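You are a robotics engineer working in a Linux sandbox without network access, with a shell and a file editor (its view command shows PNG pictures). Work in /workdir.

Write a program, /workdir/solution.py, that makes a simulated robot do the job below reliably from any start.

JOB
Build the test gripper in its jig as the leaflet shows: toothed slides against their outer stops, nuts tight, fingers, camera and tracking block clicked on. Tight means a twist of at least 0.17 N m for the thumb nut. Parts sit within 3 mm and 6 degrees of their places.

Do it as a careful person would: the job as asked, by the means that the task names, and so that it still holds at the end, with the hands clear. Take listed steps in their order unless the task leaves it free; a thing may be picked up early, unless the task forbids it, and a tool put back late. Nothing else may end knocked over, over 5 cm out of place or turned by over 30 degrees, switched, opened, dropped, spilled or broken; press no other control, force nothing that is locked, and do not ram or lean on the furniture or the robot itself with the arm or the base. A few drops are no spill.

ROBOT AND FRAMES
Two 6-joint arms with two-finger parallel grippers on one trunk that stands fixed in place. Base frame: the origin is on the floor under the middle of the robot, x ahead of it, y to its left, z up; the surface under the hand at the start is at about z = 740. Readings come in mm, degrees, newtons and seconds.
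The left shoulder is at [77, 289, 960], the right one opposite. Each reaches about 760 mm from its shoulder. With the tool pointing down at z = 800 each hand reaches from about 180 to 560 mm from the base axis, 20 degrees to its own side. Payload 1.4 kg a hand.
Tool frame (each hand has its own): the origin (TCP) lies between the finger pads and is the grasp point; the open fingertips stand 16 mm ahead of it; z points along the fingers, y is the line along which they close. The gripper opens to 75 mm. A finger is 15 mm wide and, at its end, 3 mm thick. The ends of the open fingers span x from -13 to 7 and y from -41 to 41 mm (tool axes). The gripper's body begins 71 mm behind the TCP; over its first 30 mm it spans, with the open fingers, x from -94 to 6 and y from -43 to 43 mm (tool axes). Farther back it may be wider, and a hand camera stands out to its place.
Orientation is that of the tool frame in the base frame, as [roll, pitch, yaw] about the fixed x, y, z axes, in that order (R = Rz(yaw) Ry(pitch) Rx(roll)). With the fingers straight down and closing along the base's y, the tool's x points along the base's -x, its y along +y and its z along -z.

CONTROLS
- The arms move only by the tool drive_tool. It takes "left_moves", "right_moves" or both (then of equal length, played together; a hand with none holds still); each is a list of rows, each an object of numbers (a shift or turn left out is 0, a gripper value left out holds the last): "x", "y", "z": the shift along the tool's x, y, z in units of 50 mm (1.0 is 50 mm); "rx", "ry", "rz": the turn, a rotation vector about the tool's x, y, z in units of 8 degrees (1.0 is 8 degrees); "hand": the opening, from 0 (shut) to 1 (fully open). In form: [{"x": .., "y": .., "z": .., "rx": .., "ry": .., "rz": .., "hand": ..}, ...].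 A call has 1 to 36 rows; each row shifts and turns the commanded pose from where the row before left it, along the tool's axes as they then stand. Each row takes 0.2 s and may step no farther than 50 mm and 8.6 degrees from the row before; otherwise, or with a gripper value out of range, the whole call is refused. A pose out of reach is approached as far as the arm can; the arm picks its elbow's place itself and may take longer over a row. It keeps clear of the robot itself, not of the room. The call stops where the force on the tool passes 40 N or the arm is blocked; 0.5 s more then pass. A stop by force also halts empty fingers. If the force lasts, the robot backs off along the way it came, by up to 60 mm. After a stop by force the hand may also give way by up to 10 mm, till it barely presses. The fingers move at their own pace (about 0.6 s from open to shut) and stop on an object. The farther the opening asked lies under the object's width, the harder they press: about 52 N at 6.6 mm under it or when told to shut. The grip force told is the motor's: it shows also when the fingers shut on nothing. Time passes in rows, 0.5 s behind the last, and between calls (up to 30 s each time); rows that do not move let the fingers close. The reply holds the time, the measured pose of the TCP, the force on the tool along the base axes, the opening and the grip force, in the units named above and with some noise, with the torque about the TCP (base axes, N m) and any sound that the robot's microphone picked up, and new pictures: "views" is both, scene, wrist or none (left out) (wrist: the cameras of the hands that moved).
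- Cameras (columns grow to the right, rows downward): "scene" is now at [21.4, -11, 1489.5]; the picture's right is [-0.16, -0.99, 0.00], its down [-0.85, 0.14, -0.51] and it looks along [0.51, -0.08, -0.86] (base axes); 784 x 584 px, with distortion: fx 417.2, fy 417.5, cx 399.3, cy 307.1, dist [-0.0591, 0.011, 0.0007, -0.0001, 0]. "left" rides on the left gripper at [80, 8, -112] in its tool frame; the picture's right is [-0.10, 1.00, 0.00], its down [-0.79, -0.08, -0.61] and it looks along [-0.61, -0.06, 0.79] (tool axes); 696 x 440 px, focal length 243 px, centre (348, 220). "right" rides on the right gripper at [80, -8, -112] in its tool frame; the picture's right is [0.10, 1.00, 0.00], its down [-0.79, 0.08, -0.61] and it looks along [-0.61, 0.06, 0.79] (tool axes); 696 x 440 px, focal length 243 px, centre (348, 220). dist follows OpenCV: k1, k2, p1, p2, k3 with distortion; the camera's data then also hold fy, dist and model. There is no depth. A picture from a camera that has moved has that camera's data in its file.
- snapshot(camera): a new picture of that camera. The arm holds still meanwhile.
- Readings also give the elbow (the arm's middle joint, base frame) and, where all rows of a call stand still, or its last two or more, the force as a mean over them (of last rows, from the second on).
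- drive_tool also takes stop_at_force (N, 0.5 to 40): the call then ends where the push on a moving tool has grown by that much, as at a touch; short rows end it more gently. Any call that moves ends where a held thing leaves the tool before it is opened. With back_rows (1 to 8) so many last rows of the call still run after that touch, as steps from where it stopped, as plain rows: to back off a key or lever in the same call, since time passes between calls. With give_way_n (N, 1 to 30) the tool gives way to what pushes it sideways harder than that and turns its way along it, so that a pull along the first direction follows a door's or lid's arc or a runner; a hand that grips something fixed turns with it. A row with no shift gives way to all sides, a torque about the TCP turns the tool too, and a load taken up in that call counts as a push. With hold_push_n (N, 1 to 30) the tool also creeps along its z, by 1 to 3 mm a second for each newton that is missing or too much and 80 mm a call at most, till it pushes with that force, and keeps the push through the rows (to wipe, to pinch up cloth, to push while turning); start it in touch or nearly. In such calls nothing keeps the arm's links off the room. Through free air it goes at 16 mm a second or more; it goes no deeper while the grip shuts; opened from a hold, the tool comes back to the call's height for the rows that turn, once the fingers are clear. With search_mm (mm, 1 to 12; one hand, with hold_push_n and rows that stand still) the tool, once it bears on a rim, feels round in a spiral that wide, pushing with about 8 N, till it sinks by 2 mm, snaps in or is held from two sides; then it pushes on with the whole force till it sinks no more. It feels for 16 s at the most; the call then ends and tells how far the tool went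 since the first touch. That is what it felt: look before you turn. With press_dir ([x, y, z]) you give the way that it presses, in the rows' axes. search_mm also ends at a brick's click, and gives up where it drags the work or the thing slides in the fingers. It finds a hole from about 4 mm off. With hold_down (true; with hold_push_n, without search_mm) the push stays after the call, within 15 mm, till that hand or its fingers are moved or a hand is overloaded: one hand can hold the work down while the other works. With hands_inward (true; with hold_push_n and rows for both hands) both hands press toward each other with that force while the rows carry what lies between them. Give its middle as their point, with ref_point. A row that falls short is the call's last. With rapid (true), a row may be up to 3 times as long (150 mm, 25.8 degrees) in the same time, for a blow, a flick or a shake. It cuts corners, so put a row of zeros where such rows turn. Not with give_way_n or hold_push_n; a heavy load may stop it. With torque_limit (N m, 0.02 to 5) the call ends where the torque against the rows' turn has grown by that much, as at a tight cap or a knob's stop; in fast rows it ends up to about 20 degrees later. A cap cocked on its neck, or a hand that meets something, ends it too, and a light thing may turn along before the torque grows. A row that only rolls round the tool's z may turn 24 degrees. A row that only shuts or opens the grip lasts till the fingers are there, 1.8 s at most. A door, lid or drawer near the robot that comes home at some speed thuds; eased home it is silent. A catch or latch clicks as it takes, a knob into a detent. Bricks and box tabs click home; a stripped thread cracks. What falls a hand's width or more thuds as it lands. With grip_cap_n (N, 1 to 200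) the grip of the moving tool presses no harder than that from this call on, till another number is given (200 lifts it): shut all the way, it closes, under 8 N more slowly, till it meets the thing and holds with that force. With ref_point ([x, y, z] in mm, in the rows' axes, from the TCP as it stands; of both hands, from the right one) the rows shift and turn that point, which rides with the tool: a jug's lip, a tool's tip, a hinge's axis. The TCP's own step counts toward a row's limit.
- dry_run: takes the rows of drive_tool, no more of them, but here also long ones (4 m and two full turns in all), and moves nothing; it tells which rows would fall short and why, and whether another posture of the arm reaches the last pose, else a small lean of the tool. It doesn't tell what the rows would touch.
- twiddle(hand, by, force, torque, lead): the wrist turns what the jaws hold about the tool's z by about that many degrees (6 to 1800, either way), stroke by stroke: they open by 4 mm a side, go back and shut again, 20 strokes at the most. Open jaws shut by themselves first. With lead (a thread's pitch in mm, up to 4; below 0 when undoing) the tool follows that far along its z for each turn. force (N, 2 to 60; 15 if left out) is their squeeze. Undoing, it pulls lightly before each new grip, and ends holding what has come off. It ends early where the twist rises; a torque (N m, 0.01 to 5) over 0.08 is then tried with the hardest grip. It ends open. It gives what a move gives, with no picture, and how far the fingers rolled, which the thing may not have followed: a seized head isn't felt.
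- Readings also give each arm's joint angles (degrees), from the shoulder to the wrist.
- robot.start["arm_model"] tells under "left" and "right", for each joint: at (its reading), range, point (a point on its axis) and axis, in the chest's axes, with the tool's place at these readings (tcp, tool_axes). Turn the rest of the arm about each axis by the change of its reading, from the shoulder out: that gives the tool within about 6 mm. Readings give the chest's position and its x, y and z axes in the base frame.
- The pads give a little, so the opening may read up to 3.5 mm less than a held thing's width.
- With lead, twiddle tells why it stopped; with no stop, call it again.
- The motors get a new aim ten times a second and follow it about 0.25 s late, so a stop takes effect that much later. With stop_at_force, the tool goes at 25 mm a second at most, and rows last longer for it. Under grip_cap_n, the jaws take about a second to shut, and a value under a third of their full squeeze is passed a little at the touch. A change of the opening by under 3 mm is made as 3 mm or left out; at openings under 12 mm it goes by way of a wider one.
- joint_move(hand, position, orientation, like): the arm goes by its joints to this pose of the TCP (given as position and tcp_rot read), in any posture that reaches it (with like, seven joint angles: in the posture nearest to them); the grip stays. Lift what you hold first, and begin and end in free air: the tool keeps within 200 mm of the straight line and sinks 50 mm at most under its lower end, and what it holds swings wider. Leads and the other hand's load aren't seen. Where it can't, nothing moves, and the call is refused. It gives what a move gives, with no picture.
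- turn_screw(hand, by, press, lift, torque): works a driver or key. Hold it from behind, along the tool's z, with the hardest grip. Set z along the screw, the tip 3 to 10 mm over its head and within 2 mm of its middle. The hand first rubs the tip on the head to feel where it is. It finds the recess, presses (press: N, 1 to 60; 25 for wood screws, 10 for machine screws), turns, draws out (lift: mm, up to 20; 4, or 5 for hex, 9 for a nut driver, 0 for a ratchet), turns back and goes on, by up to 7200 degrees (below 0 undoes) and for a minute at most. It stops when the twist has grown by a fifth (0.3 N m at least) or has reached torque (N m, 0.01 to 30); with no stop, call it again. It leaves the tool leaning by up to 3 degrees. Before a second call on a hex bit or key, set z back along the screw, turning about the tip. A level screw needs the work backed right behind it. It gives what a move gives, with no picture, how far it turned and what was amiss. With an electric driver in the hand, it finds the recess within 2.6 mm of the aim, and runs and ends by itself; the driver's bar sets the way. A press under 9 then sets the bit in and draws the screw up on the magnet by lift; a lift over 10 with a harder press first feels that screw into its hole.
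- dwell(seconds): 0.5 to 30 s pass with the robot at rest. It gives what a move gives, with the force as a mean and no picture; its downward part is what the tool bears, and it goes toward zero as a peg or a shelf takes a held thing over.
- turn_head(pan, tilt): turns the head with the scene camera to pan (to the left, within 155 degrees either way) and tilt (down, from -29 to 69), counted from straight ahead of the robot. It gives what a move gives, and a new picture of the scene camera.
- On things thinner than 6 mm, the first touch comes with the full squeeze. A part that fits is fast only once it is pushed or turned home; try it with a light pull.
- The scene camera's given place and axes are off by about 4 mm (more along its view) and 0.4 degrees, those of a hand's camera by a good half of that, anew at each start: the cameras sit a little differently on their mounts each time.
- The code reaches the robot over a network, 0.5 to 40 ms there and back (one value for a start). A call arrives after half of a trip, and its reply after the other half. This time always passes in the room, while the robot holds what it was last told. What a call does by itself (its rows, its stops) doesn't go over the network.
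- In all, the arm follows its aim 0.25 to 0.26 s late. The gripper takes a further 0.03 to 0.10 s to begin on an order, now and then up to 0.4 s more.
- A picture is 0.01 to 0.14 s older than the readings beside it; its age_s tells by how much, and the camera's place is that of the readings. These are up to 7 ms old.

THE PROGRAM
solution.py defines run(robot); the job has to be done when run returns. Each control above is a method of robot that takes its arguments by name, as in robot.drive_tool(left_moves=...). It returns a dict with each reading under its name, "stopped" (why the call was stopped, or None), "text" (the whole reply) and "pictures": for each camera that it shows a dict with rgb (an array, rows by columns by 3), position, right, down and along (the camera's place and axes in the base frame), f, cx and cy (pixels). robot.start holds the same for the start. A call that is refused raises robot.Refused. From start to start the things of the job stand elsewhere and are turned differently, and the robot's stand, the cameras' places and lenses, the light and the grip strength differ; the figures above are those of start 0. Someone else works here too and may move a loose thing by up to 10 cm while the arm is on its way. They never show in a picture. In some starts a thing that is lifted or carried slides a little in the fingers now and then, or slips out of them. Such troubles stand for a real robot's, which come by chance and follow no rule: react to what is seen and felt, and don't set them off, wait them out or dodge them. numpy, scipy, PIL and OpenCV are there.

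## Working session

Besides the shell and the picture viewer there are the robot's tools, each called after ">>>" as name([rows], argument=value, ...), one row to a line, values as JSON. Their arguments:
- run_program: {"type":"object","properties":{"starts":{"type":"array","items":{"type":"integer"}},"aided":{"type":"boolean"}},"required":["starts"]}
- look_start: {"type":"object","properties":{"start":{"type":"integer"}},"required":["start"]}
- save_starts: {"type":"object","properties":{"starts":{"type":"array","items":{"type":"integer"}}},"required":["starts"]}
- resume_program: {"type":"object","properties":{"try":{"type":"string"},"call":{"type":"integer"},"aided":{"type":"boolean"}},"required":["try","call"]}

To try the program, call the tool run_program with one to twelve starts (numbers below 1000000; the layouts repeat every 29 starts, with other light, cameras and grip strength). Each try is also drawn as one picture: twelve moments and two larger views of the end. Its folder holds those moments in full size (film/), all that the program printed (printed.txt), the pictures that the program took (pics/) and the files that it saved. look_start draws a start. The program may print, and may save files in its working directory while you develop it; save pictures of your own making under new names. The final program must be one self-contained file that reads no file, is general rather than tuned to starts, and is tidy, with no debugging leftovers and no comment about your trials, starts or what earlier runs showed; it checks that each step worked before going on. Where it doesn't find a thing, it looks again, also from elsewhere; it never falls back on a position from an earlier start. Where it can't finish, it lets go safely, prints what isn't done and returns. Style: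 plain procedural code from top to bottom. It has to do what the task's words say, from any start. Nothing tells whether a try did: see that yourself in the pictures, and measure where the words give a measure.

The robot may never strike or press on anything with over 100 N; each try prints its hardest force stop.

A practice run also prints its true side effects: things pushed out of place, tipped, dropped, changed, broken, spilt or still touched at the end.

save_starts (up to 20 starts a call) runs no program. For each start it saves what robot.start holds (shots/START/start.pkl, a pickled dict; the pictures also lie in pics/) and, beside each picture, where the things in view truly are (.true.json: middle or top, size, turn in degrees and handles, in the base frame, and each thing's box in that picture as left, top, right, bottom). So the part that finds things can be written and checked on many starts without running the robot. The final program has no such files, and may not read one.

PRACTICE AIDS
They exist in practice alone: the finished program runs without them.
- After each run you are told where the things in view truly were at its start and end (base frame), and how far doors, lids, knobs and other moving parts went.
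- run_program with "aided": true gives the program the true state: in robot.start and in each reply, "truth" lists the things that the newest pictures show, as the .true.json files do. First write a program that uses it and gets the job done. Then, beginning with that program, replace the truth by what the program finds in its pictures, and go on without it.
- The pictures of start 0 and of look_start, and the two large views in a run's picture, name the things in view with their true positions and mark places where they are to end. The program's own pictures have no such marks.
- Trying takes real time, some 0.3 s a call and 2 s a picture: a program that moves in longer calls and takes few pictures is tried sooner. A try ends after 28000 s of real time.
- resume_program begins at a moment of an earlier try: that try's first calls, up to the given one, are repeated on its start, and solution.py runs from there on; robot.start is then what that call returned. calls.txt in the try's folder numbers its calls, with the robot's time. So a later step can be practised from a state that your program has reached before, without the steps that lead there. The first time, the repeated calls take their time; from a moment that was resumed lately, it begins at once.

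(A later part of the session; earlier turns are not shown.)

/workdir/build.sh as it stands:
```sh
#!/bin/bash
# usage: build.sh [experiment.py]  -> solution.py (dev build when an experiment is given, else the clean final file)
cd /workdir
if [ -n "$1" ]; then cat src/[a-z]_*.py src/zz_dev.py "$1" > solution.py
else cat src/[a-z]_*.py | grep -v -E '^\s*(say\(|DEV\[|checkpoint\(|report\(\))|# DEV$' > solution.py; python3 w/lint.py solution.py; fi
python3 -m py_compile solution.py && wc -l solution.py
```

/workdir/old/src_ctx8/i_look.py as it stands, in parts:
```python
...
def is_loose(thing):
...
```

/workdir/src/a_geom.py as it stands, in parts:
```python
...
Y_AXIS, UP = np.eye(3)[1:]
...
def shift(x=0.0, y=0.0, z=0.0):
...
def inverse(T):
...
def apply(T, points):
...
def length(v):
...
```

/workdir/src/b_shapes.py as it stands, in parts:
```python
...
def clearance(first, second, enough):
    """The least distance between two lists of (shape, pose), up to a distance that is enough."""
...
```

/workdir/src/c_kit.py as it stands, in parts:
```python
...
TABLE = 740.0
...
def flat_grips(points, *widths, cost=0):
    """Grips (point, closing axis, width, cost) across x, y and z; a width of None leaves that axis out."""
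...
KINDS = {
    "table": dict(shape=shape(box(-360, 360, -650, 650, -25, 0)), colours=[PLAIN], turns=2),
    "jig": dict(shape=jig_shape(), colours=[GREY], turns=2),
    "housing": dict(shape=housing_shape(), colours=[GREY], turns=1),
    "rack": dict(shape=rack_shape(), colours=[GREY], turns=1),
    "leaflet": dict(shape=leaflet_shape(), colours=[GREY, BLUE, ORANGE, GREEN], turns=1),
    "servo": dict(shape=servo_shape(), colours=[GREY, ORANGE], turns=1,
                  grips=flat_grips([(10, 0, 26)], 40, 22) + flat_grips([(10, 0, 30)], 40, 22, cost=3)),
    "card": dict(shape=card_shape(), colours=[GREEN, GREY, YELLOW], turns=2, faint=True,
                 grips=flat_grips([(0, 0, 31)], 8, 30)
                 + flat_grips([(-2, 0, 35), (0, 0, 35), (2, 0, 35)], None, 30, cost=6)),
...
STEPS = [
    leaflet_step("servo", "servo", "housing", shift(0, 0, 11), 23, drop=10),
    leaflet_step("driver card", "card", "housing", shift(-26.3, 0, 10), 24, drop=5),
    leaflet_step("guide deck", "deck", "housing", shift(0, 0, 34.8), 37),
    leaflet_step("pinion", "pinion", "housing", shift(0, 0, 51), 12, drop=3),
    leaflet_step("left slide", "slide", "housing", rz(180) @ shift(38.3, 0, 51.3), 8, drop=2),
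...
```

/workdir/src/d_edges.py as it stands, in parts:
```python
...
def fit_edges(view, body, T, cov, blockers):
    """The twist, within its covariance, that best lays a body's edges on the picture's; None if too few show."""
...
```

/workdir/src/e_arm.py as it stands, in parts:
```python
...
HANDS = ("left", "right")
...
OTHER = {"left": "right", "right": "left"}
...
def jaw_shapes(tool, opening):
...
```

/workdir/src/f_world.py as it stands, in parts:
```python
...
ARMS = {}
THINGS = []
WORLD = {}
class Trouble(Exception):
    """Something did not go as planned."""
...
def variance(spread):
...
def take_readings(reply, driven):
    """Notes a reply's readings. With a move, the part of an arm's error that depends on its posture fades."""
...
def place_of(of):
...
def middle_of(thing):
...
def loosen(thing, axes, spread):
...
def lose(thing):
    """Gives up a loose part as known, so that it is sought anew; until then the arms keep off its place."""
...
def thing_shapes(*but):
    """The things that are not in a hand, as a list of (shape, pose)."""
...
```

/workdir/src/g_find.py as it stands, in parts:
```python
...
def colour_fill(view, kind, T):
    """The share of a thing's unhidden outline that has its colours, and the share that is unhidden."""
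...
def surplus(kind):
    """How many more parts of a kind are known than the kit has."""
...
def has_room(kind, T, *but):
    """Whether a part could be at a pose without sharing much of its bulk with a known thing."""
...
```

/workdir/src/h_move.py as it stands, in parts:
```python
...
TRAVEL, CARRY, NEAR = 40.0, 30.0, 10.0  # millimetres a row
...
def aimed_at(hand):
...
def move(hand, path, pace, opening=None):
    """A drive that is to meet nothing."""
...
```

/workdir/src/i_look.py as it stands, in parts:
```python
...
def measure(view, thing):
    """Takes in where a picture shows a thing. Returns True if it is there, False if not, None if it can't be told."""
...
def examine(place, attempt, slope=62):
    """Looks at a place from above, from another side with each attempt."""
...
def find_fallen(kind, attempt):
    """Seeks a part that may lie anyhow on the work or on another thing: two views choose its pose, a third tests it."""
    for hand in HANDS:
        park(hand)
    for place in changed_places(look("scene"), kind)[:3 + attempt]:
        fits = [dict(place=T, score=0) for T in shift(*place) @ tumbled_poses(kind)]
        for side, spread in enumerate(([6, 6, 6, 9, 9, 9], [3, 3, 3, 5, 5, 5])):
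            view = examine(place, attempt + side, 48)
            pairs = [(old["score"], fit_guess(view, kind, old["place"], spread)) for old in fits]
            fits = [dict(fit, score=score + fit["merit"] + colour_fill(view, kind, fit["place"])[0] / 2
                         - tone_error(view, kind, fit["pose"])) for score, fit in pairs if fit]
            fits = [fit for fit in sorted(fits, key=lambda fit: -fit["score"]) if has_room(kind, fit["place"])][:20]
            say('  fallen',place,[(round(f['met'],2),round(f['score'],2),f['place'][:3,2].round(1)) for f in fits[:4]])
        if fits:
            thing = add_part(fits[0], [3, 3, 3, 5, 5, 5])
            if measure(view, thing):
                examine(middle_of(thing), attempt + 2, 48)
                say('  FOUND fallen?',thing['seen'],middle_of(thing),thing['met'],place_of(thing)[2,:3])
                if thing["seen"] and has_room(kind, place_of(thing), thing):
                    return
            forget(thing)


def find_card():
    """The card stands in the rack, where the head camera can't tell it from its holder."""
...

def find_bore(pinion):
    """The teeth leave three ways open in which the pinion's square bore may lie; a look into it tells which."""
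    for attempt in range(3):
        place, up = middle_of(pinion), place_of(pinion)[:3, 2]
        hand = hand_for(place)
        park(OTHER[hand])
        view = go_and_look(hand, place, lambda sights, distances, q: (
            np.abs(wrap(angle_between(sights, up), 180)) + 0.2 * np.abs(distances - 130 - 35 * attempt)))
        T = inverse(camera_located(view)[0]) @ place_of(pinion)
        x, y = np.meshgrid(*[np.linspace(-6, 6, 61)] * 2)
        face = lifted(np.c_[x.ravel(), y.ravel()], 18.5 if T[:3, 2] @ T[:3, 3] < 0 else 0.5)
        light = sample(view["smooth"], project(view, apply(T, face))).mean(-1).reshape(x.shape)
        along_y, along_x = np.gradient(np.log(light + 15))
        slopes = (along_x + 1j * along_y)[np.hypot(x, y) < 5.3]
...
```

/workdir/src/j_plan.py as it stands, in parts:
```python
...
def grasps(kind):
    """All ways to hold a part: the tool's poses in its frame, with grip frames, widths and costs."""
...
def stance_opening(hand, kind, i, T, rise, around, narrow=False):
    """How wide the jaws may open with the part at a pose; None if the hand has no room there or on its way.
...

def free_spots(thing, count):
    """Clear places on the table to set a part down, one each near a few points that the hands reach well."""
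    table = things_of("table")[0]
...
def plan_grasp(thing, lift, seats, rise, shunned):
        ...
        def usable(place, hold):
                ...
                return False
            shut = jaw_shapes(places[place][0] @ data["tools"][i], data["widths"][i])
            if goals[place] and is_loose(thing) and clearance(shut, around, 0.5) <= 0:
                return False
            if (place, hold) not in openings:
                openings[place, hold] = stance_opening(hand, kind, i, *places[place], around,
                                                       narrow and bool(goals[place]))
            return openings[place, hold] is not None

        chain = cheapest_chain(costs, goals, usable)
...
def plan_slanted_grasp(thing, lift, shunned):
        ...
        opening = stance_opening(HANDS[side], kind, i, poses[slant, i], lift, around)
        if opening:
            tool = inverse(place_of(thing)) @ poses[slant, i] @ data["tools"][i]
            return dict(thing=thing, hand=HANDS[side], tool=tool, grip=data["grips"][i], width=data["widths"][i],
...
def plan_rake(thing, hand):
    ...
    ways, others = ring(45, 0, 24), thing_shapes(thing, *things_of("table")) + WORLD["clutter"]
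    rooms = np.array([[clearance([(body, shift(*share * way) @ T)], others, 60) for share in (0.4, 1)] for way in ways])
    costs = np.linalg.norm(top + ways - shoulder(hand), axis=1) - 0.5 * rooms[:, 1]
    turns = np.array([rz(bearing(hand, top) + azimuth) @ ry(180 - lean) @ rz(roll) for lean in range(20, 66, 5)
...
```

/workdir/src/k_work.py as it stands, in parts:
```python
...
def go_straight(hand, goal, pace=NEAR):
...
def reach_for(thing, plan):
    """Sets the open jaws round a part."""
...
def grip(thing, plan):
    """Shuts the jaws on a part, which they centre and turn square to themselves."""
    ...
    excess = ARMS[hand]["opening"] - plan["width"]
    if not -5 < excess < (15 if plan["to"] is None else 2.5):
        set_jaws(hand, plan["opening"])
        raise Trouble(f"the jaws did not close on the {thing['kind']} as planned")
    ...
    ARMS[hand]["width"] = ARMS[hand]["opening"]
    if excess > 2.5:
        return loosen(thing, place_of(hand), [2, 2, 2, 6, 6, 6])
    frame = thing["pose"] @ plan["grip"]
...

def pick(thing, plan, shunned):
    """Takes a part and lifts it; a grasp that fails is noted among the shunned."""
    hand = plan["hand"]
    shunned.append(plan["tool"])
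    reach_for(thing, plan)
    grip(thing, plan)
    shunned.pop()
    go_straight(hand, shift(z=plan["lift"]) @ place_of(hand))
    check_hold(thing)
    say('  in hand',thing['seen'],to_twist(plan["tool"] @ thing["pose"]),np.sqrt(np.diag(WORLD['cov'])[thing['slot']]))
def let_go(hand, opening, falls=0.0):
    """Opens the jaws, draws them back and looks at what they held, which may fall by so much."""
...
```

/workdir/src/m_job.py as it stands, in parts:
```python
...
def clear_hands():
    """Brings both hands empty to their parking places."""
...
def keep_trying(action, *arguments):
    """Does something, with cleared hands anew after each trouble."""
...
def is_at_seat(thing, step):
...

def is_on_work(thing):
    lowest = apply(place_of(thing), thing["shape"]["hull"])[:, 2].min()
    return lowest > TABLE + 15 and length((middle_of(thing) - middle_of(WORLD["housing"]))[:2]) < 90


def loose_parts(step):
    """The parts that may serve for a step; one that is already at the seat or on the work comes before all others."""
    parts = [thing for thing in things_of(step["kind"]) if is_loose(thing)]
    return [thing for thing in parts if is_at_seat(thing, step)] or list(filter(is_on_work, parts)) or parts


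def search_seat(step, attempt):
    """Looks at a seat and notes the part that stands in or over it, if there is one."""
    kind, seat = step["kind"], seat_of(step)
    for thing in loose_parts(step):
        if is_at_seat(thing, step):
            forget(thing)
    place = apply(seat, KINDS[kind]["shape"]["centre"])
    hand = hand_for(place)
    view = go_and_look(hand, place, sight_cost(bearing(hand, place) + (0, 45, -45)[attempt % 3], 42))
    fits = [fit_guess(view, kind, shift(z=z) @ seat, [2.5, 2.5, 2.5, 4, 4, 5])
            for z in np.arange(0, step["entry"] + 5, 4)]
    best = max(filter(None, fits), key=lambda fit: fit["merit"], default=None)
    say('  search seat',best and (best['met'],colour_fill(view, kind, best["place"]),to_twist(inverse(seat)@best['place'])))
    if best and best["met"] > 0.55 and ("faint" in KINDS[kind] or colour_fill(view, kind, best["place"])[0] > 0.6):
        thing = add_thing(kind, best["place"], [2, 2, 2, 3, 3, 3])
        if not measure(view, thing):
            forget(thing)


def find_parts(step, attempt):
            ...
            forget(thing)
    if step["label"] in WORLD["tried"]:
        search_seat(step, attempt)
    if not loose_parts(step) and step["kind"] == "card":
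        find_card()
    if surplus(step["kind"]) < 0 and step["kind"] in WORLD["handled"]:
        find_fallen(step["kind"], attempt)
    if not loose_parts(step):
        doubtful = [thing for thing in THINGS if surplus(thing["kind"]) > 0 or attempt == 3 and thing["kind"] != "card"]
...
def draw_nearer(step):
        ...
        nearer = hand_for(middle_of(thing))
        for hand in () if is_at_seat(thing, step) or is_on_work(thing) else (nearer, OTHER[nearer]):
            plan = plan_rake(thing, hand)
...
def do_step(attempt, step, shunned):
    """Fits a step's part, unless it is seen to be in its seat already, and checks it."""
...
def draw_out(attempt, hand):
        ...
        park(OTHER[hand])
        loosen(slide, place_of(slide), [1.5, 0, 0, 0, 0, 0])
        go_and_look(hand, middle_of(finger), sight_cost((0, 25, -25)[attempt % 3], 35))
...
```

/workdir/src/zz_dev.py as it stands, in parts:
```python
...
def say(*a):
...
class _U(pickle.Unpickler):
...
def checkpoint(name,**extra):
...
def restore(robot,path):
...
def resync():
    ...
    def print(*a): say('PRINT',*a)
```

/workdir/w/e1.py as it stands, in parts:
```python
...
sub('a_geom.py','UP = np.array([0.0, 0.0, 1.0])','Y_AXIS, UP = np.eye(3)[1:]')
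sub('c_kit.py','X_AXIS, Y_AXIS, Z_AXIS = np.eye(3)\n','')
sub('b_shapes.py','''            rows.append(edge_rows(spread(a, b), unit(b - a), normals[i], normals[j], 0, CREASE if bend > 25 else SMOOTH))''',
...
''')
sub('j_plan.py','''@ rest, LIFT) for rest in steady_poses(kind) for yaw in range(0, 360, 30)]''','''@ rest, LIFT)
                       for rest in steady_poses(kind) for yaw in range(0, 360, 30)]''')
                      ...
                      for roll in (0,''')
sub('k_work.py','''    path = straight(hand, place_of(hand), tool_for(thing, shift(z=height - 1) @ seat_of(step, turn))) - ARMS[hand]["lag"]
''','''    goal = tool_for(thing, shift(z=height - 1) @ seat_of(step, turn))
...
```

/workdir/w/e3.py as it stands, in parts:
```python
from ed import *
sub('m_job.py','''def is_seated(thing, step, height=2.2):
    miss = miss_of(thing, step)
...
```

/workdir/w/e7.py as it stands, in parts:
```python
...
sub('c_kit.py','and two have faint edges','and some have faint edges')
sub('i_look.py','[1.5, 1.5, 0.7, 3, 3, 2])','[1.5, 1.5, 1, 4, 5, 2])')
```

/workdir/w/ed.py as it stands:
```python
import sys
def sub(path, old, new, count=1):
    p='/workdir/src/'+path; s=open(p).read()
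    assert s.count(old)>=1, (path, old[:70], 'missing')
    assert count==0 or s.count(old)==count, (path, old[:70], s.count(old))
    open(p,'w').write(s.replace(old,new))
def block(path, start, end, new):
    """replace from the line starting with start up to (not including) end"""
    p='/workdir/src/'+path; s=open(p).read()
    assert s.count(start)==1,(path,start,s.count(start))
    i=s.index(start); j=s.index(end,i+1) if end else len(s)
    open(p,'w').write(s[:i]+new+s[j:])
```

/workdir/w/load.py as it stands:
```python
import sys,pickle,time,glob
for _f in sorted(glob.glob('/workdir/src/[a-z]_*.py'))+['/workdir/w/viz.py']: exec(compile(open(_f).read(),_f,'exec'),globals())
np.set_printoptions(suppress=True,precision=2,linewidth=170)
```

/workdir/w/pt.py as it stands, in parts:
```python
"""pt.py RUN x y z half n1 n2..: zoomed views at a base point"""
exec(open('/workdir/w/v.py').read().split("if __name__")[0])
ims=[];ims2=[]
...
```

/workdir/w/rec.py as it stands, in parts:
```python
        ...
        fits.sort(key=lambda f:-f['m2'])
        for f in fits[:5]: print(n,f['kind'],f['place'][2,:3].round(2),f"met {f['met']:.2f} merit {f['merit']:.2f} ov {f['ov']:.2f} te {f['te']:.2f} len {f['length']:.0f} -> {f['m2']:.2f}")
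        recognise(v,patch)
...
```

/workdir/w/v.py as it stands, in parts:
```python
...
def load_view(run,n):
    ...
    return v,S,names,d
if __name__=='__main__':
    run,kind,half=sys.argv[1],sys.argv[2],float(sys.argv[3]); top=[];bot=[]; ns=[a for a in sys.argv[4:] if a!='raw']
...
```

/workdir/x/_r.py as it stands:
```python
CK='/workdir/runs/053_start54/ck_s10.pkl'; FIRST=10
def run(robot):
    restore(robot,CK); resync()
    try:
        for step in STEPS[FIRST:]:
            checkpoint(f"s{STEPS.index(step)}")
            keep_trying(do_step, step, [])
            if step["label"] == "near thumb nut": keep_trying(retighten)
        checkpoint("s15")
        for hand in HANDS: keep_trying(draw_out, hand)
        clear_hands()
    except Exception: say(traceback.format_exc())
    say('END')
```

```bash
cd /workdir; grep -a -E 'FOUND|recognise|plan |PRINT|RAKE' runs/063_start128/out.txt | awk '/SABOTAGE cover/{f=1} f' | cut -c1-170 | head -8; grep -a -E 'FOUND|recognise|plan |PRINT|RAKE|  fallen|search' runs/063_start132/out.txt | awk '/SABOTAGE near/{f=1} f' | cut -c1-190 | head -14; ls runs/063_start128/v02[6-9]*.pkl runs/063_start132/v05[4-6]*.pkl | xargs -n1 basename | tr '\n' ' '
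```

```text
[261 t497 r520] PRINT Trouble: SABOTAGE cover.
[265 t507 r532]   recognise [573. -23. 750.] 4451 [1] -> ('cover', array([-0.08,  0.18, -0.98])) 4.9
[265 t507 r534]   recognise [615.  -7. 750.] 460 [4] -> ('tip', array([-0.03, -0.02,  1.  ])) 1.7
[267 t514 r697] PRINT Trouble: no way was found to take the cover.
[271 t553 r822] PRINT Trouble: no way was found to take the cover.
[287 t674 r924]   FOUND fallen? True [565.19 -26.61 745.99] 0.7157989691451812 [-0.09  0.17 -0.98]
[287 t674 r1023] PRINT Trouble: no way was found to take the cover.
[291 t714 r1115] PRINT Trouble: no way was found to take the cover.
[539 t1182 r1291] PRINT Trouble: SABOTAGE near thumb nut.
[543 t1190 r1296]   search seat (0.2166358349713967, (0.0, 1.0), array([ 3.05, -1.06,  0.31,  2.35,  3.5 , -0.05]))
[547 t1198 r1309]   fallen [ 500.41 -112.02  824.  ] [(0.53, 0.69, array([-1. ,  0.1, -0.2])), (0.53, 0.68, array([ 1. , -0.1,  0.2])), (0.42, 0.6, array([-1. ,  0.1, -0.1])), (0.33, 0.45, a
[549 t1206 r1314]   fallen [ 500.41 -112.02  824.  ] [(0.31, 0.89, array([-1. ,  0.1, -0.3])), (0.28, 0.86, array([ 1. , -0.1,  0.2])), (0.35, 0.49, array([1. , 0.1, 0.1])), (0.38, 0.44, arr
[553 t1214 r1319] PRINT Trouble: the near thumb nut was not found.
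[557 t1221 r1323]   search seat (0.27969477191039077, (0.0, 1.0), array([ 0.19, -3.59,  0.04,  2.24, -1.05,  0.03]))
[561 t1230 r1333]   fallen [ 500.56 -112.8   824.  ] [(0.38, 0.71, array([ 0.1,  0.7, -0.7])), (0.37, 0.68, array([-0.7, -0.7,  0.2])), (0.39, 0.62, array([0.7, 0.7, 0. ])), (0.39, 0.61, arr
[563 t1236 r1337]   fallen [ 500.56 -112.8   824.  ] [(0.38, 0.85, array([ 0.1,  0.7, -0.7])), (0.37, 0.76, array([-0.8,  0.1, -0.6])), (0.31, 0.67, array([-0.3, -0.8, -0.5])), (0.28, 0.66, 
[567 t1245 r1342] PRINT Trouble: the near thumb nut was not found.
[571 t1252 r1347]   search seat (0.29225838866278797, (0.09666666666666666, 1.0), array([-0.35,  1.39,  9.65, -1.71,  0.31,  0.  ]))
[575 t1261 r1357]   fallen [ 500.59 -113.63  824.  ] [(0.46, 0.68, array([0.1, 0.1, 1. ])), (0.39, 0.61, array([ 0.6, -0.8, -0.1])), (0.34, 0.57, array([ 0.5, -0.8,  0.3])), (0.49, 0.56, arr
[577 t1268 r1362]   fallen [ 500.59 -113.63  824.  ] [(0.37, 0.93, array([ 0.9, -0.2,  0.4])), (0.3, 0.91, array([ 0.5, -0.7, -0.6])), (0.31, 0.87, array([ 1. , -0.2, -0.1])), (0.45, 0.85, a
[581 t1278 r1372]   recognise [606. 138. 750.] 708 [1] -> ('block', array([0., 0., 1.])) 2.9
[583 t1284 r1379]   recognise [500. 323. 750.] 8272 [1 3] -> None 3.5
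v0263.pkl v0265.pkl v0267.pkl v0269.pkl v0271.pkl v0273.pkl v0275.pkl v0277.pkl v0279.pkl v0281.pkl v0283.pkl v0285.pkl v0287.pkl v0289.pkl v0291.pkl v0293.pkl v0295.pkl v0297.pkl v0299.pkl v0541.pkl v0543.pkl v0545.pkl v0547.pkl v0549.pkl v0551.pkl v0553.pkl v0555.pkl v0557.pkl v0559.pkl v0561.pkl v0563.pkl v0565.pkl v0567.pkl v0569.pkl 
```

```bash
cd /workdir; python3 w/v.py 63_128 housing 110 265 283 285 raw; cp w/a.png w/b.png; python3 w/v.py 63_132 housing 80 543 547 549 raw; cp w/a.png w/c.png;  python3 w/v.py 63_127 housing 70 975 977 980 raw; python3 -c "
from PIL import Image
I=[Image.open(f'w/{k}.png') for k in 'bca']; c=Image.new('RGB',(1500,1500))
for i,a in enumerate(I): c.paste(a,(0,500*i))
c.resize((1200,1200)).save('w/a.png')"
```

```text
(no output)
```

View /workdir/w/a.png

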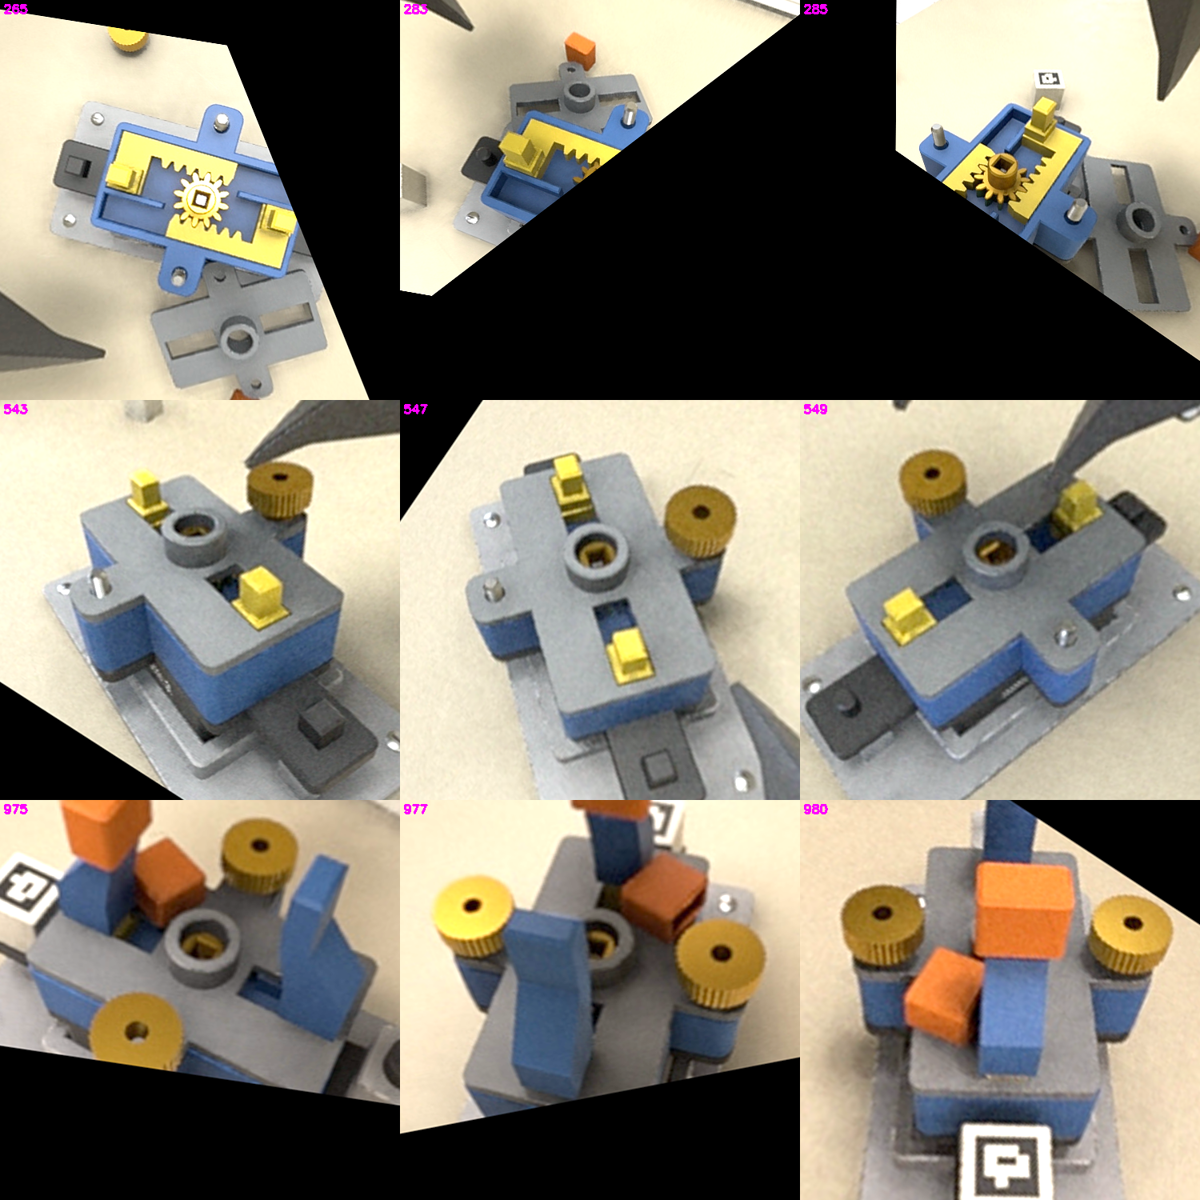

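```bash
cd /workdir; grep -n "def fit_edges" -A62 src/d_edges.py | cut -c1-150; cat > w/sl131.py <<'EOF'
exec(open('/workdir/w/v.py').read().split("if __name__")[0])
for run,ns in (('63_131',(1160,1162,1167,1169,1325,1329,1335,1434,1438,1563)),('63_129',(884,886,888))):
  for n in ns:
    try: v,S,names,d=load_view(run,n)
    except Exception: continue
    H=S[names.index('housing')][1]
    i=min([i for i,k in enumerate(names) if k=='slide'],key=lambda i:(inverse(H)@S[i][1])[0,3])
    body,T=S[i]; x0=-(inverse(H)@T)[0,3]-38.3; out=[]
    for x in range(0,-15,-2):
        f=fit_edges(v,body,T@shift(x-x0),variance([1,0.3,0.3,0.3,0.3,0.3]),[p for j,p in enumerate(S) if j!=i])
        out.append(f"{f['merit']:.2f}" if f else ' -- ')
    print(run,n,round(x0,1),round(length(T[:3,3])),' '.join(out))
EOF
python3 w/sl131.py
```

```text
164:def fit_edges(view, body, T, cov, blockers):
165-    """The twist, within its covariance, that best lays a body's edges on the picture's; None if too few show."""
166-    edges = visible_edges(view, body, T, blockers)
167-    if len(edges) < 10:
168-        return None
169-    cov = cov + 1e-6 * np.eye(6)
170-    prior = np.linalg.inv(cov)
171-
172-    def settle(twist, edges, spans):
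173-        for span in spans:
174-            H, g, met = edge_evidence(view, T @ from_twist(twist), edges, span)
175-            g = g + H @ twist
176-            twist = np.linalg.solve(H + prior, g)
177-        surprise = twist @ prior @ twist
178-        return dict(twist=twist, H=H, g=g, met=met, surprise=surprise, length=(1 + edges[:, 9]).sum(),
179-                    merit=met - 0.004 * surprise)
180-
181-    some = edges[thinned(len(edges), 200)]
182-    rough = max((settle(twist, some, (4, 3, 2.5, 2, 2)) for twist in likely_twists(view, T, edges, cov)),
183-                key=lambda fit: fit["merit"])
184-    edges = visible_edges(view, body, T @ from_twist(rough["twist"]), blockers)
185-    return settle(rough["twist"], edges, (2, 2, 1.5, 1.5)) if len(edges) >= 10 else None
186-
187-
63_131 1167 1.1 296 0.35 0.32 0.30 0.54 0.64 0.51 0.33 0.29
63_131 1169 1.1 197 0.35 0.27 0.39 0.55 0.58 0.58 0.50 0.26
63_131 1325 4.0 171  --   --   --   --   --   --   --   -- 
63_131 1329 4.0 182  --   --   --   --   --   --   --   -- 
63_131 1335 3.6 193 0.35 0.31 0.33 0.44 0.45 0.53 0.45 0.28
63_131 1434 4.3 851 0.56 0.39 0.42 0.71 0.73 0.54 0.38 0.34
63_131 1438 4.3 195 0.39 0.33 0.31 0.49 0.60 0.60 0.53 0.25
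63_131 1563 2.6 198 0.34 0.24 0.47 0.59 0.63 0.58 0.46 0.27
63_129 884 0.0 250 0.68 0.68 0.42 0.34 0.28 0.27 0.23 0.22
63_129 886 -0.0 194 0.56 0.53 0.35 0.36 0.29 0.42 0.32 0.29
```

```bash
cd /workdir; grep -n "def likely_twists" -A30 src/d_edges.py | cut -c1-150 | head -34; sed -i 's/^    for x in range(0,-15,-2):/    for sd in (5,8,12):/; s/T@shift(x-x0),variance(\[1,/T,variance([sd,/; s/out.append(f"{f\[.merit.\]:.2f}"/out.append(f"{f[\x27merit\x27]:.2f}@{x0+f[\x27twist\x27][0]:.1f}"/' w/sl131.py; python3 w/sl131.py
```

```text
141:def likely_twists(view, T, edges, cov):
142-    """Twists within their covariance at which the edges roughly fit the picture, found from coarse to fine."""
143-    edges = edges[thinned(len(edges), 120)]
144-    _, n, rates = edge_lines(view, T, edges)
145-    doubled = np.c_[n[:, 0] ** 2 - n[:, 1] ** 2, 2 * n[:, 0] * n[:, 1]]
146-    root = np.linalg.cholesky(cov)
147-    _, sizes, ways = np.linalg.svd(rates @ root / np.sqrt(len(edges)), full_matrices=False)
148-    chance, best, spread = np.random.default_rng(0), np.zeros((1, 6)), np.full(6, 1.5)
149-    for blur, finer in ((6, 3), (3, 1.5), (1.5, 0)):
150-        if sizes[0] > 0.9 and (finer == 0 or np.prod(1 + 4 * sizes / finer) > 1500):
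151-            draws = np.repeat(best, 1800 // len(best), 0)
152-            draws = np.vstack([best, draws + chance.normal(size=draws.shape) * spread * (sizes > 0.3 * blur)])
153-            pixels = project(view, apply(T @ from_twists(draws @ ways @ root.T), edges[:, :3]))
154-            scores = (dot(sample(edge_field(view, blur), pixels), doubled) * in_picture(view, pixels, 0)).mean(1)
155-            scores -= 0.003 * dot(draws, draws)
156-            kept = []
157-            for _ in range(6 if finer else 3):
158-                kept.append(scores.argmax())
159-                scores[np.linalg.norm((draws - draws[kept[-1]]) * sizes, axis=1) < 1.2 * blur] = -np.inf
160-            best, spread = draws[np.unique(kept)], np.minimum(1.0, 0.5 * blur / np.maximum(sizes, 1e-6))
161-    return best @ ways @ root.T
162-
163-
164-def fit_edges(view, body, T, cov, blockers):
165-    """The twist, within its covariance, that best lays a body's edges on the picture's; None if too few show."""
166-    edges = visible_edges(view, body, T, blockers)
167-    if len(edges) < 10:
168-        return None
169-    cov = cov + 1e-6 * np.eye(6)
170-    prior = np.linalg.inv(cov)
171-
63_131 1167 1.1 296 0.62@-7.8 0.62@-7.8 0.64@-7.9
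63_131 1169 1.1 197 0.58@-8.5 0.59@-8.5 0.60@-8.5
63_131 1325 4.0 171  --   --   -- 
63_131 1329 4.0 182  --   --   -- 
63_131 1335 3.6 193 0.43@-6.5 0.44@-6.6 0.52@-10.2
63_131 1434 4.3 851 0.69@-6.5 0.73@-7.0 0.74@-7.2
63_131 1438 4.3 195 0.40@0.9 0.40@0.9 0.40@0.9
63_131 1563 2.6 198 0.61@-8.1 0.61@-8.1 0.62@-8.2
63_129 884 0.0 250 0.69@-0.4 0.69@-0.4 0.69@-0.4
63_129 886 -0.0 194 0.56@-0.2 0.56@-0.2 0.57@-0.2
```

```bash
cd /workdir/w; python3 - <<'EOF'
from ed import *
# 1. the jaws' way in
sub('j_plan.py','''            shut = jaw_shapes(places[place][0] @ data["tools"][i], data["widths"][i])
            if goals[place] and is_loose(thing) and clearance(shut, around, 0.5) <= 0:
                return False
            if (place, hold) not in openings:
                openings[place, hold] = stance_opening(hand, kind, i, *places[place], around,
                                                       narrow and bool(goals[place]))
            return openings[place, hold] is not None
''','''            if (place, hold) not in openings:
                openings[place, hold] = stance_opening(hand, kind, i, *places[place], around,
                                                       narrow and bool(goals[place]))
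            return openings[place, hold] is not None and shuts_freely(thing, i, places[place][0])
''')
sub('j_plan.py','''def free_spots(thing, count):
''','''def shuts_freely(thing, i, T):
    """Whether nothing else is in the way of the jaws as they shut on a part at a pose, or on what it wears."""
    data, worn = grasps(thing["kind"]), [other for other in THINGS if other["parent"] is thing]
    return all(clearance(jaw_shapes(T @ data["tools"][i], data["widths"][i] + spare), thing_shapes(thing, *worn), 1) > 0
               for spare in (0, 6))


def free_spots(thing, count):
''')
sub('j_plan.py','''        if opening:
            tool = inverse''','''        if opening and shuts_freely(thing, i, poses[slant, i]):
            tool = inverse''')
# 2. servo grips
sub('c_kit.py','''flat_grips([(10, 0, 30)], 40, 22, cost=3)),''','''flat_grips([(10, 0, 30)], 40, 22, cost=3)
                  + flat_grips([(10, 0, 8), (20, 0, 17)], 40, 22, cost=8)
                  + flat_grips([(20, 0, 17)], None, None, 34, cost=8)),''')
# 3. card order, 8. slide
sub('m_job.py','''    if step["label"] in WORLD["tried"]:
        search_seat(step, attempt)
    if not loose_parts(step) and step["kind"] == "card":
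        find_card()
    if surplus(step["kind"]) < 0 and step["kind"] in WORLD["handled"]:
        find_fallen(step["kind"], attempt)
''','''    if attempt and step["on"] != "housing":
        find_slide(step["label"].split()[0], attempt)
    if step["label"] in WORLD["tried"]:
        search_seat(step, attempt)
    if surplus(step["kind"]) < 0 and step["kind"] in WORLD["handled"]:
        find_fallen(step["kind"], attempt)
    if not loose_parts(step) and step["kind"] == "card":
        find_card()
''')
sub('i_look.py','''def find_bore(pinion):
''','''def find_slide(side, attempt):
    """A knock may have moved a slide far along its guide, so it is sought all along that."""
    slide = WORLD["built"][side + " slide"]
    loosen(slide, place_of(slide), [8, 0, 0, 0, 0, 0])
    examine(apply(place_of(slide), 20 * UP), attempt, 48)


def find_bore(pinion):
''')
sub('m_job.py','''        loosen(slide, place_of(slide), [1.5, 0, 0, 0, 0, 0])''','''        loosen(slide, place_of(slide), [1.5 + 2 * attempt, 0, 0, 0, 0, 0])''')
# 5. colour check
sub('i_look.py','''            if measure(view, thing):
                examine(middle_of(thing), attempt + 2, 48)
''','''            if measure(view, thing):
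                view = examine(middle_of(thing), attempt + 2, 48)
''')
sub('i_look.py','''                if thing["seen"] and has_room(kind, place_of(thing), thing):
                    return
''','''                coloured = "faint" in KINDS[kind] or colour_fill(view, kind, place_of(thing))[0] > 0.4
                if thing["seen"] and coloured and has_room(kind, place_of(thing), thing):
                    return
''')
# 6. slanted widths
sub('k_work.py','''    if not -5 < excess < (15 if plan["to"] is None else 2.5):
''','''    least, most = (-10, 15) if plan["to"] is None else (-5, 2.5)
    if not least < excess < most or ARMS[hand]["opening"] < 1.5:
''')
sub('k_work.py','''    if excess > 2.5:
        return loosen''','''    if not -5 < excess < 2.5:
        return loosen''')
# 4. guard
sub('k_work.py','''def pick(thing, plan, shunned):
    """Takes a part and lifts it; a grasp that fails is noted among the shunned."""
    hand = plan["hand"]
    shunned.append(plan["tool"])
    reach_for(thing, plan)
    grip(thing, plan)
    shunned.pop()
    go_straight(hand, shift(z=plan["lift"]) @ place_of(hand))
''','''def is_on_work(thing):
    lowest = apply(place_of(thing), thing["shape"]["hull"])[:, 2].min()
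    return lowest > TABLE + 15 and length((middle_of(thing) - middle_of(WORLD["housing"]))[:2]) < 90


def pull_lightly(thing, plan):
    """Begins to lift a part off the work, and lets go again if the arm sags as under the weight of all of it."""
    hand, aim, start = plan["hand"], aimed_at(plan["hand"]), place_of(plan["hand"])
    go_straight(hand, shift(z=20) @ start)
    say('  pulled',(place_of(hand) - start)[2, 3])
    if (place_of(hand) - start)[2, 3] < 6:
        move(hand, [aim], NEAR)
        let_go(hand, plan["opening"])
        lose(thing)
        raise Trouble(f"the {thing['kind']} is caught in the work")


def pick(thing, plan, shunned):
    """Takes a part and lifts it; a grasp that fails is noted among the shunned."""
    hand = plan["hand"]
    shunned.append(plan["tool"])
    reach_for(thing, plan)
    grip(thing, plan)
    lifted_up = shift(z=plan["lift"]) @ place_of(hand)
    if is_on_work(thing):
        pull_lightly(thing, plan)
    shunned.pop()
    go_straight(hand, lifted_up)
''')
sub('m_job.py','''def is_on_work(thing):
    lowest = apply(place_of(thing), thing["shape"]["hull"])[:, 2].min()
    return lowest > TABLE + 15 and length((middle_of(thing) - middle_of(WORLD["housing"]))[:2]) < 90


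''','')
# 7. rake on the work
sub('m_job.py','''() if is_at_seat(thing, step) or is_on_work(thing) else (nearer, OTHER[nearer]):''','''(nearer, OTHER[nearer]):''')
sub('j_plan.py','''    rooms = np.array([[clearance([(body, shift(*share * way) @ T)], others, 60) for share in (0.4, 1)] for way in ways])
''','''    over = shift(z=7 * is_on_work(thing)) @ T
    rooms = np.array([[clearance([(body, shift(*share * way) @ over)], others, 60) for share in (0.4, 1)]
                      for way in ways])
''')
EOF
cd ..; grep -n "def draw_nearer" -A14 src/m_job.py; ./build.sh; cat rs; grep -n "def clearance" -B1 -A22 src/b_shapes.py
```

```text
144:def draw_nearer(step):
145-    """Rakes a part that is hard to grip to where there is more room and reach; returns whether it could."""
146-    for thing in loose_parts(step):
147-        nearer = hand_for(middle_of(thing))
148-        for hand in (nearer, OTHER[nearer]):
149-            plan = plan_rake(thing, hand)
150-            if plan:
151-                say('RAKE',thing['kind'],middle_of(thing),hand,plan[1],readings_for(hand,place_of(thing)@plan[0]))
152-                rake(thing, hand, *plan)
153-                take_stock(3)
154-                return True
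155-    return False
156-
157-
158-def fetch(step, shunned):
unused top: []
unused in plan_slanted_grasp ['row']
unused in retighten ['attempt']
blank runs: []
2861 solution.py
#!/bin/bash
# rs RUNDIR step : dev build that resumes from a checkpoint
cd /workdir; (echo "CK='/workdir/runs/$1/ck_s$2.pkl'; FIRST=$2"; cat x/res.py) > x/_r.py; ./build.sh x/_r.py; grep "CHECKPOINT s$2 " runs/$1/out.txt
187-
188:def clearance(first, second, enough):
189-    """The least distance between two lists of (shape, pose), up to a distance that is enough."""
190-    least = enough
191-    centres = np.array([apply(T, body["centre"]) for body, T in second]).reshape(-1, 3)
192-    reaches = np.array([body["reach"] for body, _ in second])
193-    for body, T in first:
194-        apart = np.linalg.norm(centres - apply(T, body["centre"]), axis=1) - reaches - body["reach"]
195-        for other, U in (second[i] for i in np.flatnonzero(apart < least)):
196-            relative = inverse(U) @ T
197-            for a, b, into in ((body, other, relative), (other, body, inverse(relative))):
198-                points = apply(into, a["probes"])
199-                points = points[np.linalg.norm(points - b["centre"], axis=1) < b["reach"] + max(least, 0)]
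200-                if len(points):
201-                    least = min(least, distance_to(b, points).min())
202-    return least
203-
204-
```

```bash
cd /workdir/w; python3 - <<'EOF'
from ed import *
block('j_plan.py','def shuts_freely(','def free_spots(','''def shuts_freely(thing, i, T, opening):
    """Whether the jaws meet nothing else as they shut on a part at a pose, or on what it wears."""
    data, others = grasps(thing["kind"]), thing_shapes(thing, *[worn for worn in THINGS if worn["parent"] is thing])
    return all(clearance(jaw_shapes(T @ data["tools"][i], width), others, 1.0) > 0
               for width in (data["widths"][i], (data["widths"][i] + opening) / 2))


''')
sub('j_plan.py','''            return openings[place, hold] is not None and shuts_freely(thing, i, places[place][0])
''','''            return openings[place, hold] and shuts_freely(thing, i, places[place][0], openings[place, hold])
''')
sub('j_plan.py','shuts_freely(thing, i, poses[slant, i])','shuts_freely(thing, i, poses[slant, i], opening)')
EOF
cd ..; sed -n '/^def shuts_freely/,/^def free_spots/p' src/j_plan.py; ./build.sh; cat x/res.py; ls -t x | head -12; cat x/_r.py | head -3
```

```text
def shuts_freely(thing, i, T, opening):
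    """Whether the jaws meet nothing else as they shut on a part at a pose, or on what it wears."""
    data, others = grasps(thing["kind"]), thing_shapes(thing, *[worn for worn in THINGS if worn["parent"] is thing])
    return all(clearance(jaw_shapes(T @ data["tools"][i], width), others, 1.0) > 0
               for width in (data["widths"][i], (data["widths"][i] + opening) / 2))


def free_spots(thing, count):
unused top: []
unused in plan_slanted_grasp ['row']
unused in retighten ['attempt']
blank runs: []
2861 solution.py
def run(robot):
    restore(robot,CK); resync()
    try:
        for step in STEPS[FIRST:]:
            checkpoint(f"s{STEPS.index(step)}")
            keep_trying(do_step, step, [])
            if step["label"] == "near thumb nut": keep_trying(retighten)
        checkpoint("s15")
        for hand in HANDS: keep_trying(draw_out, hand)
        clear_hands()
    except Exception: say(traceback.format_exc())
    say('END')
t.py
tipx.py
sab.py
_r.py
rake.py
survey.py
res.py
15.py
full.py
14.py
13.py
tmp.py
CK='/workdir/runs/053_start54/ck_s10.pkl'; FIRST=10
def run(robot):
    restore(robot,CK); resync()
```

```bash
cd /workdir; cat > x/aft.py <<'EOF'
# resume after a drop: CASES start -> (run dir, step)
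def run(robot):
    k=int(os.getcwd().split('start')[-1].split('_')[0]); d,first=CASES[k]
    st=restore(robot,f'/workdir/runs/{d}/ck_s{first}.pkl'); n=st['n']
    v=next(v for v in (pickle.load(open(p,'rb')) for p in [f'/workdir/runs/{d}/v{i:04d}.pkl' for i in range(n,n+6)] if os.path.exists(p)) if v['camera']=='scene')
    WORLD['picture']=cv2.imdecode(v['png'],1); step=STEPS[first]
    WORLD['handled'][step['kind']]=WORLD['picture']; WORLD['tried'].add(step['label'])
    take_readings(robot.start,HANDS); resync()
    def later(attempt,*a):
        if attempt==0: raise Trouble('resumed')
        return do_step(attempt,*a)
    try:
        for step in STEPS[first:first+MORE]:
            checkpoint(f"s{STEPS.index(step)}")
            keep_trying(later if step is STEPS[first] else do_step, step, [])
            say('DONE',step['label'])
        if first+MORE>14:
            for hand in HANDS: keep_trying(draw_out, hand)
        clear_hands()
    except Exception: say(traceback.format_exc())
    say('END')
EOF
(echo "CASES={125:('063_start125',0),126:('063_start126',1),127:('063_start127',13),130:('063_start130',13),131:('063_start131',11)}; MORE=2"; cat x/aft.py) > x/_r.py; ./build.sh x/_r.py
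```

```text
2967 solution.py
```

>>> resume_program(try="063_start125", call=72)

```text
start 125: the program ran to its end; ended at 430 s after 110 calls; force stops 0; side effects: none; picture: runs/064_start125/film.png
truly, at the start (base frame, mm): servo motor middle [438.0, -235.0, 766.0], turned -25.0 degrees; driver card middle [565.0, -264.0, 762.0], turned -90.0 degrees; guide deck middle [469.0, 96.0, 752.0], turned -86.0 degrees; brass pinion middle [328.0, -101.0, 749.0], turned 42.0 degrees; toothed slide middle [367.0, -304.0, 753.0], turned 114.0 degrees; toothed slide middle [284.0, -337.0, 753.0], turned 54.0 degrees; slotted cover middle [650.0, 74.0, 748.0], turned 18.0 degrees; rubber fingertip middle [386.0, -374.0, 749.0], turned 65.0 degrees; rubber fingertip middle [435.0, -183.0, 749.0], turned 39.0 degrees; thumb nut middle [382.0, 128.0, 748.0], turned -71.0 degrees; gripper finger middle [448.0, -323.0, 748.0], turned 170.0 degrees; thumb nut middle [398.0, -102.0, 748.0], turned -69.0 degrees; gripper finger middle [676.0, -265.0, 748.0], turned -106.0 degrees; wrist camera middle [370.0, -222.0, 752.0], turned -119.0 degrees; tracking block middle [376.0, 182.0, 752.0], turned 79.0 degrees; gripper housing middle [495.0, -70.0, 779.0], turned -90.0 degrees
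truly, at the end (base frame, mm): servo motor middle [495.0, -80.0, 776.0], turned -90.0 degrees; driver card middle [495.0, -44.0, 767.0], turned -90.0 degrees; guide deck middle [469.0, 96.0, 752.0], turned -86.0 degrees; brass pinion middle [328.0, -101.0, 749.0], turned 42.0 degrees; toothed slide middle [367.0, -304.0, 753.0], turned 114.0 degrees; toothed slide middle [284.0, -337.0, 753.0], turned 54.0 degrees; slotted cover middle [650.0, 74.0, 748.0], turned 18.0 degrees; rubber fingertip middle [386.0, -374.0, 749.0], turned 65.0 degrees; rubber fingertip middle [435.0, -183.0, 749.0], turned 39.0 degrees; thumb nut middle [382.0, 128.0, 748.0], turned -71.0 degrees; gripper finger middle [448.0, -323.0, 748.0], turned 170.0 degrees; thumb nut middle [398.0, -102.0, 748.0], turned -69.0 degrees; gripper finger middle [676.0, -265.0, 748.0], turned -106.0 degrees; wrist camera middle [370.0, -222.0, 752.0], turned -119.0 degrees; tracking block middle [376.0, 182.0, 752.0], turned 79.0 degrees; tennis ball middle [378.0, 360.0, 777.0], turned -70.0 degrees
```

>>> resume_program(try="063_start126", call=108)

```text
start 126: the program ran to its end; ended at 451 s after 102 calls; force stops 0; side effects: none; picture: runs/065_start126/film.png
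truly, at the start (base frame, mm): servo motor middle [332.0, 286.0, 766.0], turned 13.0 degrees; driver card middle [565.0, -114.0, 762.0], turned -90.0 degrees; guide deck middle [551.0, 296.0, 752.0], turned -26.0 degrees; brass pinion middle [398.0, 63.0, 749.0], turned -139.0 degrees; toothed slide middle [300.0, -21.0, 753.0], turned -74.0 degrees; toothed slide middle [459.0, -97.0, 753.0], turned -63.0 degrees; slotted cover middle [624.0, 87.0, 748.0], turned -160.0 degrees; rubber fingertip middle [645.0, -220.0, 749.0], turned -176.0 degrees; rubber fingertip middle [297.0, -271.0, 749.0], turned 131.0 degrees; thumb nut middle [364.0, 128.0, 748.0], turned 131.0 degrees; gripper finger middle [587.0, -207.0, 753.0], turned 27.0 degrees; thumb nut middle [403.0, -50.0, 748.0], turned -7.0 degrees; gripper finger middle [452.0, -291.0, 748.0], turned 25.0 degrees; wrist camera middle [435.0, -224.0, 752.0], turned 100.0 degrees; tracking block middle [558.0, 447.0, 752.0], turned -149.0 degrees; gripper housing middle [495.0, 80.0, 779.0], turned -90.0 degrees
truly, at the end (base frame, mm): servo motor middle [495.0, 70.0, 776.0], turned -90.0 degrees; guide deck middle [495.0, 79.0, 787.0], turned -90.0 degrees; brass pinion middle [398.0, 63.0, 749.0], turned -139.0 degrees; toothed slide middle [300.0, -21.0, 753.0], turned -74.0 degrees; toothed slide middle [459.0, -97.0, 753.0], turned -63.0 degrees; slotted cover middle [624.0, 87.0, 748.0], turned -160.0 degrees; rubber fingertip middle [645.0, -220.0, 749.0], turned -176.0 degrees; rubber fingertip middle [297.0, -271.0, 749.0], turned 131.0 degrees; thumb nut middle [364.0, 128.0, 748.0], turned 131.0 degrees; gripper finger middle [587.0, -207.0, 753.0], turned 27.0 degrees; thumb nut middle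 [403.0, -50.0, 748.0], turned -7.0 degrees; gripper finger middle [452.0, -291.0, 748.0], turned 25.0 degrees; wrist camera middle [435.0, -224.0, 752.0], turned 100.0 degrees; tracking block middle [558.0, 447.0, 752.0], turned -149.0 degrees; tennis ball middle [372.0, 497.0, 777.0], turned -56.0 degrees; small grey dish middle [372.0, 497.0, 750.0], turned -56.0 degrees
```

```bash
cd /workdir; for d in 064_start125 065_start126; do grep -a -E 'FOUND|plan |PRINT|RAKE|pulled|width|DONE|Error|set down' runs/$d/out.txt | cut -c1-150; done
```

```text
[60 t181 r55] PRINT Trouble: resumed.
[77 t246 r122]   FOUND fallen? True [513.26 -83.05 785.52] 0.639091769142849 [-0.   -1.   -0.01]
[77 t246 r218] servo plan right SLANT cost 17.2 w 40 58 None grip [10.  0.  8.] tcp [11.4  -8.78  1.35] lean 30 q [ 33.  58.  61.  57. 119.  82.]
[85 t290 r229]   width 39.9 40 50.6
[86 t292 r230]   pulled 12.098268572983443
[95 t307 r242] servo plan left regrasp cost 51.0 w 40 58 58 grip [10.  0. 26.] tcp [10.  -8.  27.5] lean 0 q [39. 47. 91. 42. 89. 69.]
[104 t331 r250]   width 39.5 40 50.9
[116 t347 r262]   set down True [-1.89  0.1   1.41  0.16 -0.19 -0.08]
[116 t347 r262] servo plan left seat cost 47.0 w 40 58 58 grip [10.  0. 30.] tcp [ 10.   -10.28  34.2 ] lean 60 q [ 52.  53.  88.  -9. 133.  34.]
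[122 t360 r267]   width 39.1 40 51.2
[138 t382 r281] DONE servo
[140 t389 r284] driver card plan right seat cost 32.5 w 8 26 20 grip [ 0.  0. 31.] tcp [ 0.   -5.17 40.82] lean 20 q [ 32.  52.  71.  39. 100.  31.]
[148 t403 r289]   width 6.8 8 51.0
[166 t424 r303] DONE driver card
[96 t228 r62] PRINT Trouble: resumed.
[104 t248 r80] driver card plan right SLANT cost 1.7 w 8 26 None grip [ 0.  0. 31.] tcp [ 0.   -3.3  33.71] lean 30 q [ 23.  56.  70.  28. 104.  18.]
[108 t262 r85] PRINT Trouble: the card is not where it was.
[112 t271 r178] PRINT Trouble: no way was found to take the driver card.
[124 t346 r223]   FOUND fallen? True [479.94 108.05 777.19] 0.8068737620267539 [-0.99 -0.01  0.14]
[124 t346 r223] driver card plan left seat cost 54.1 w 30 48 48 grip [-2.  0. 35.] tcp [-11.76   0.    45.15] lean 50 q [ 4. 55. 90. 30. 40. 93.]
[130 t356 r227]   width 28.7 30 53.9
[131 t358 r228]   pulled 15.564176562163993
[171 t413 r268] DONE driver card
[173 t417 r270] guide deck plan left seat cost 29.1 w 54 72 72 grip [28.  0. 15.] tcp [32.15 -0.   22.  ] lean 20 q [ 22.  49.  75.  47.  71. -69.]
[181 t430 r276]   width 53.5 54 54.1
[195 t447 r290] DONE guide deck
```

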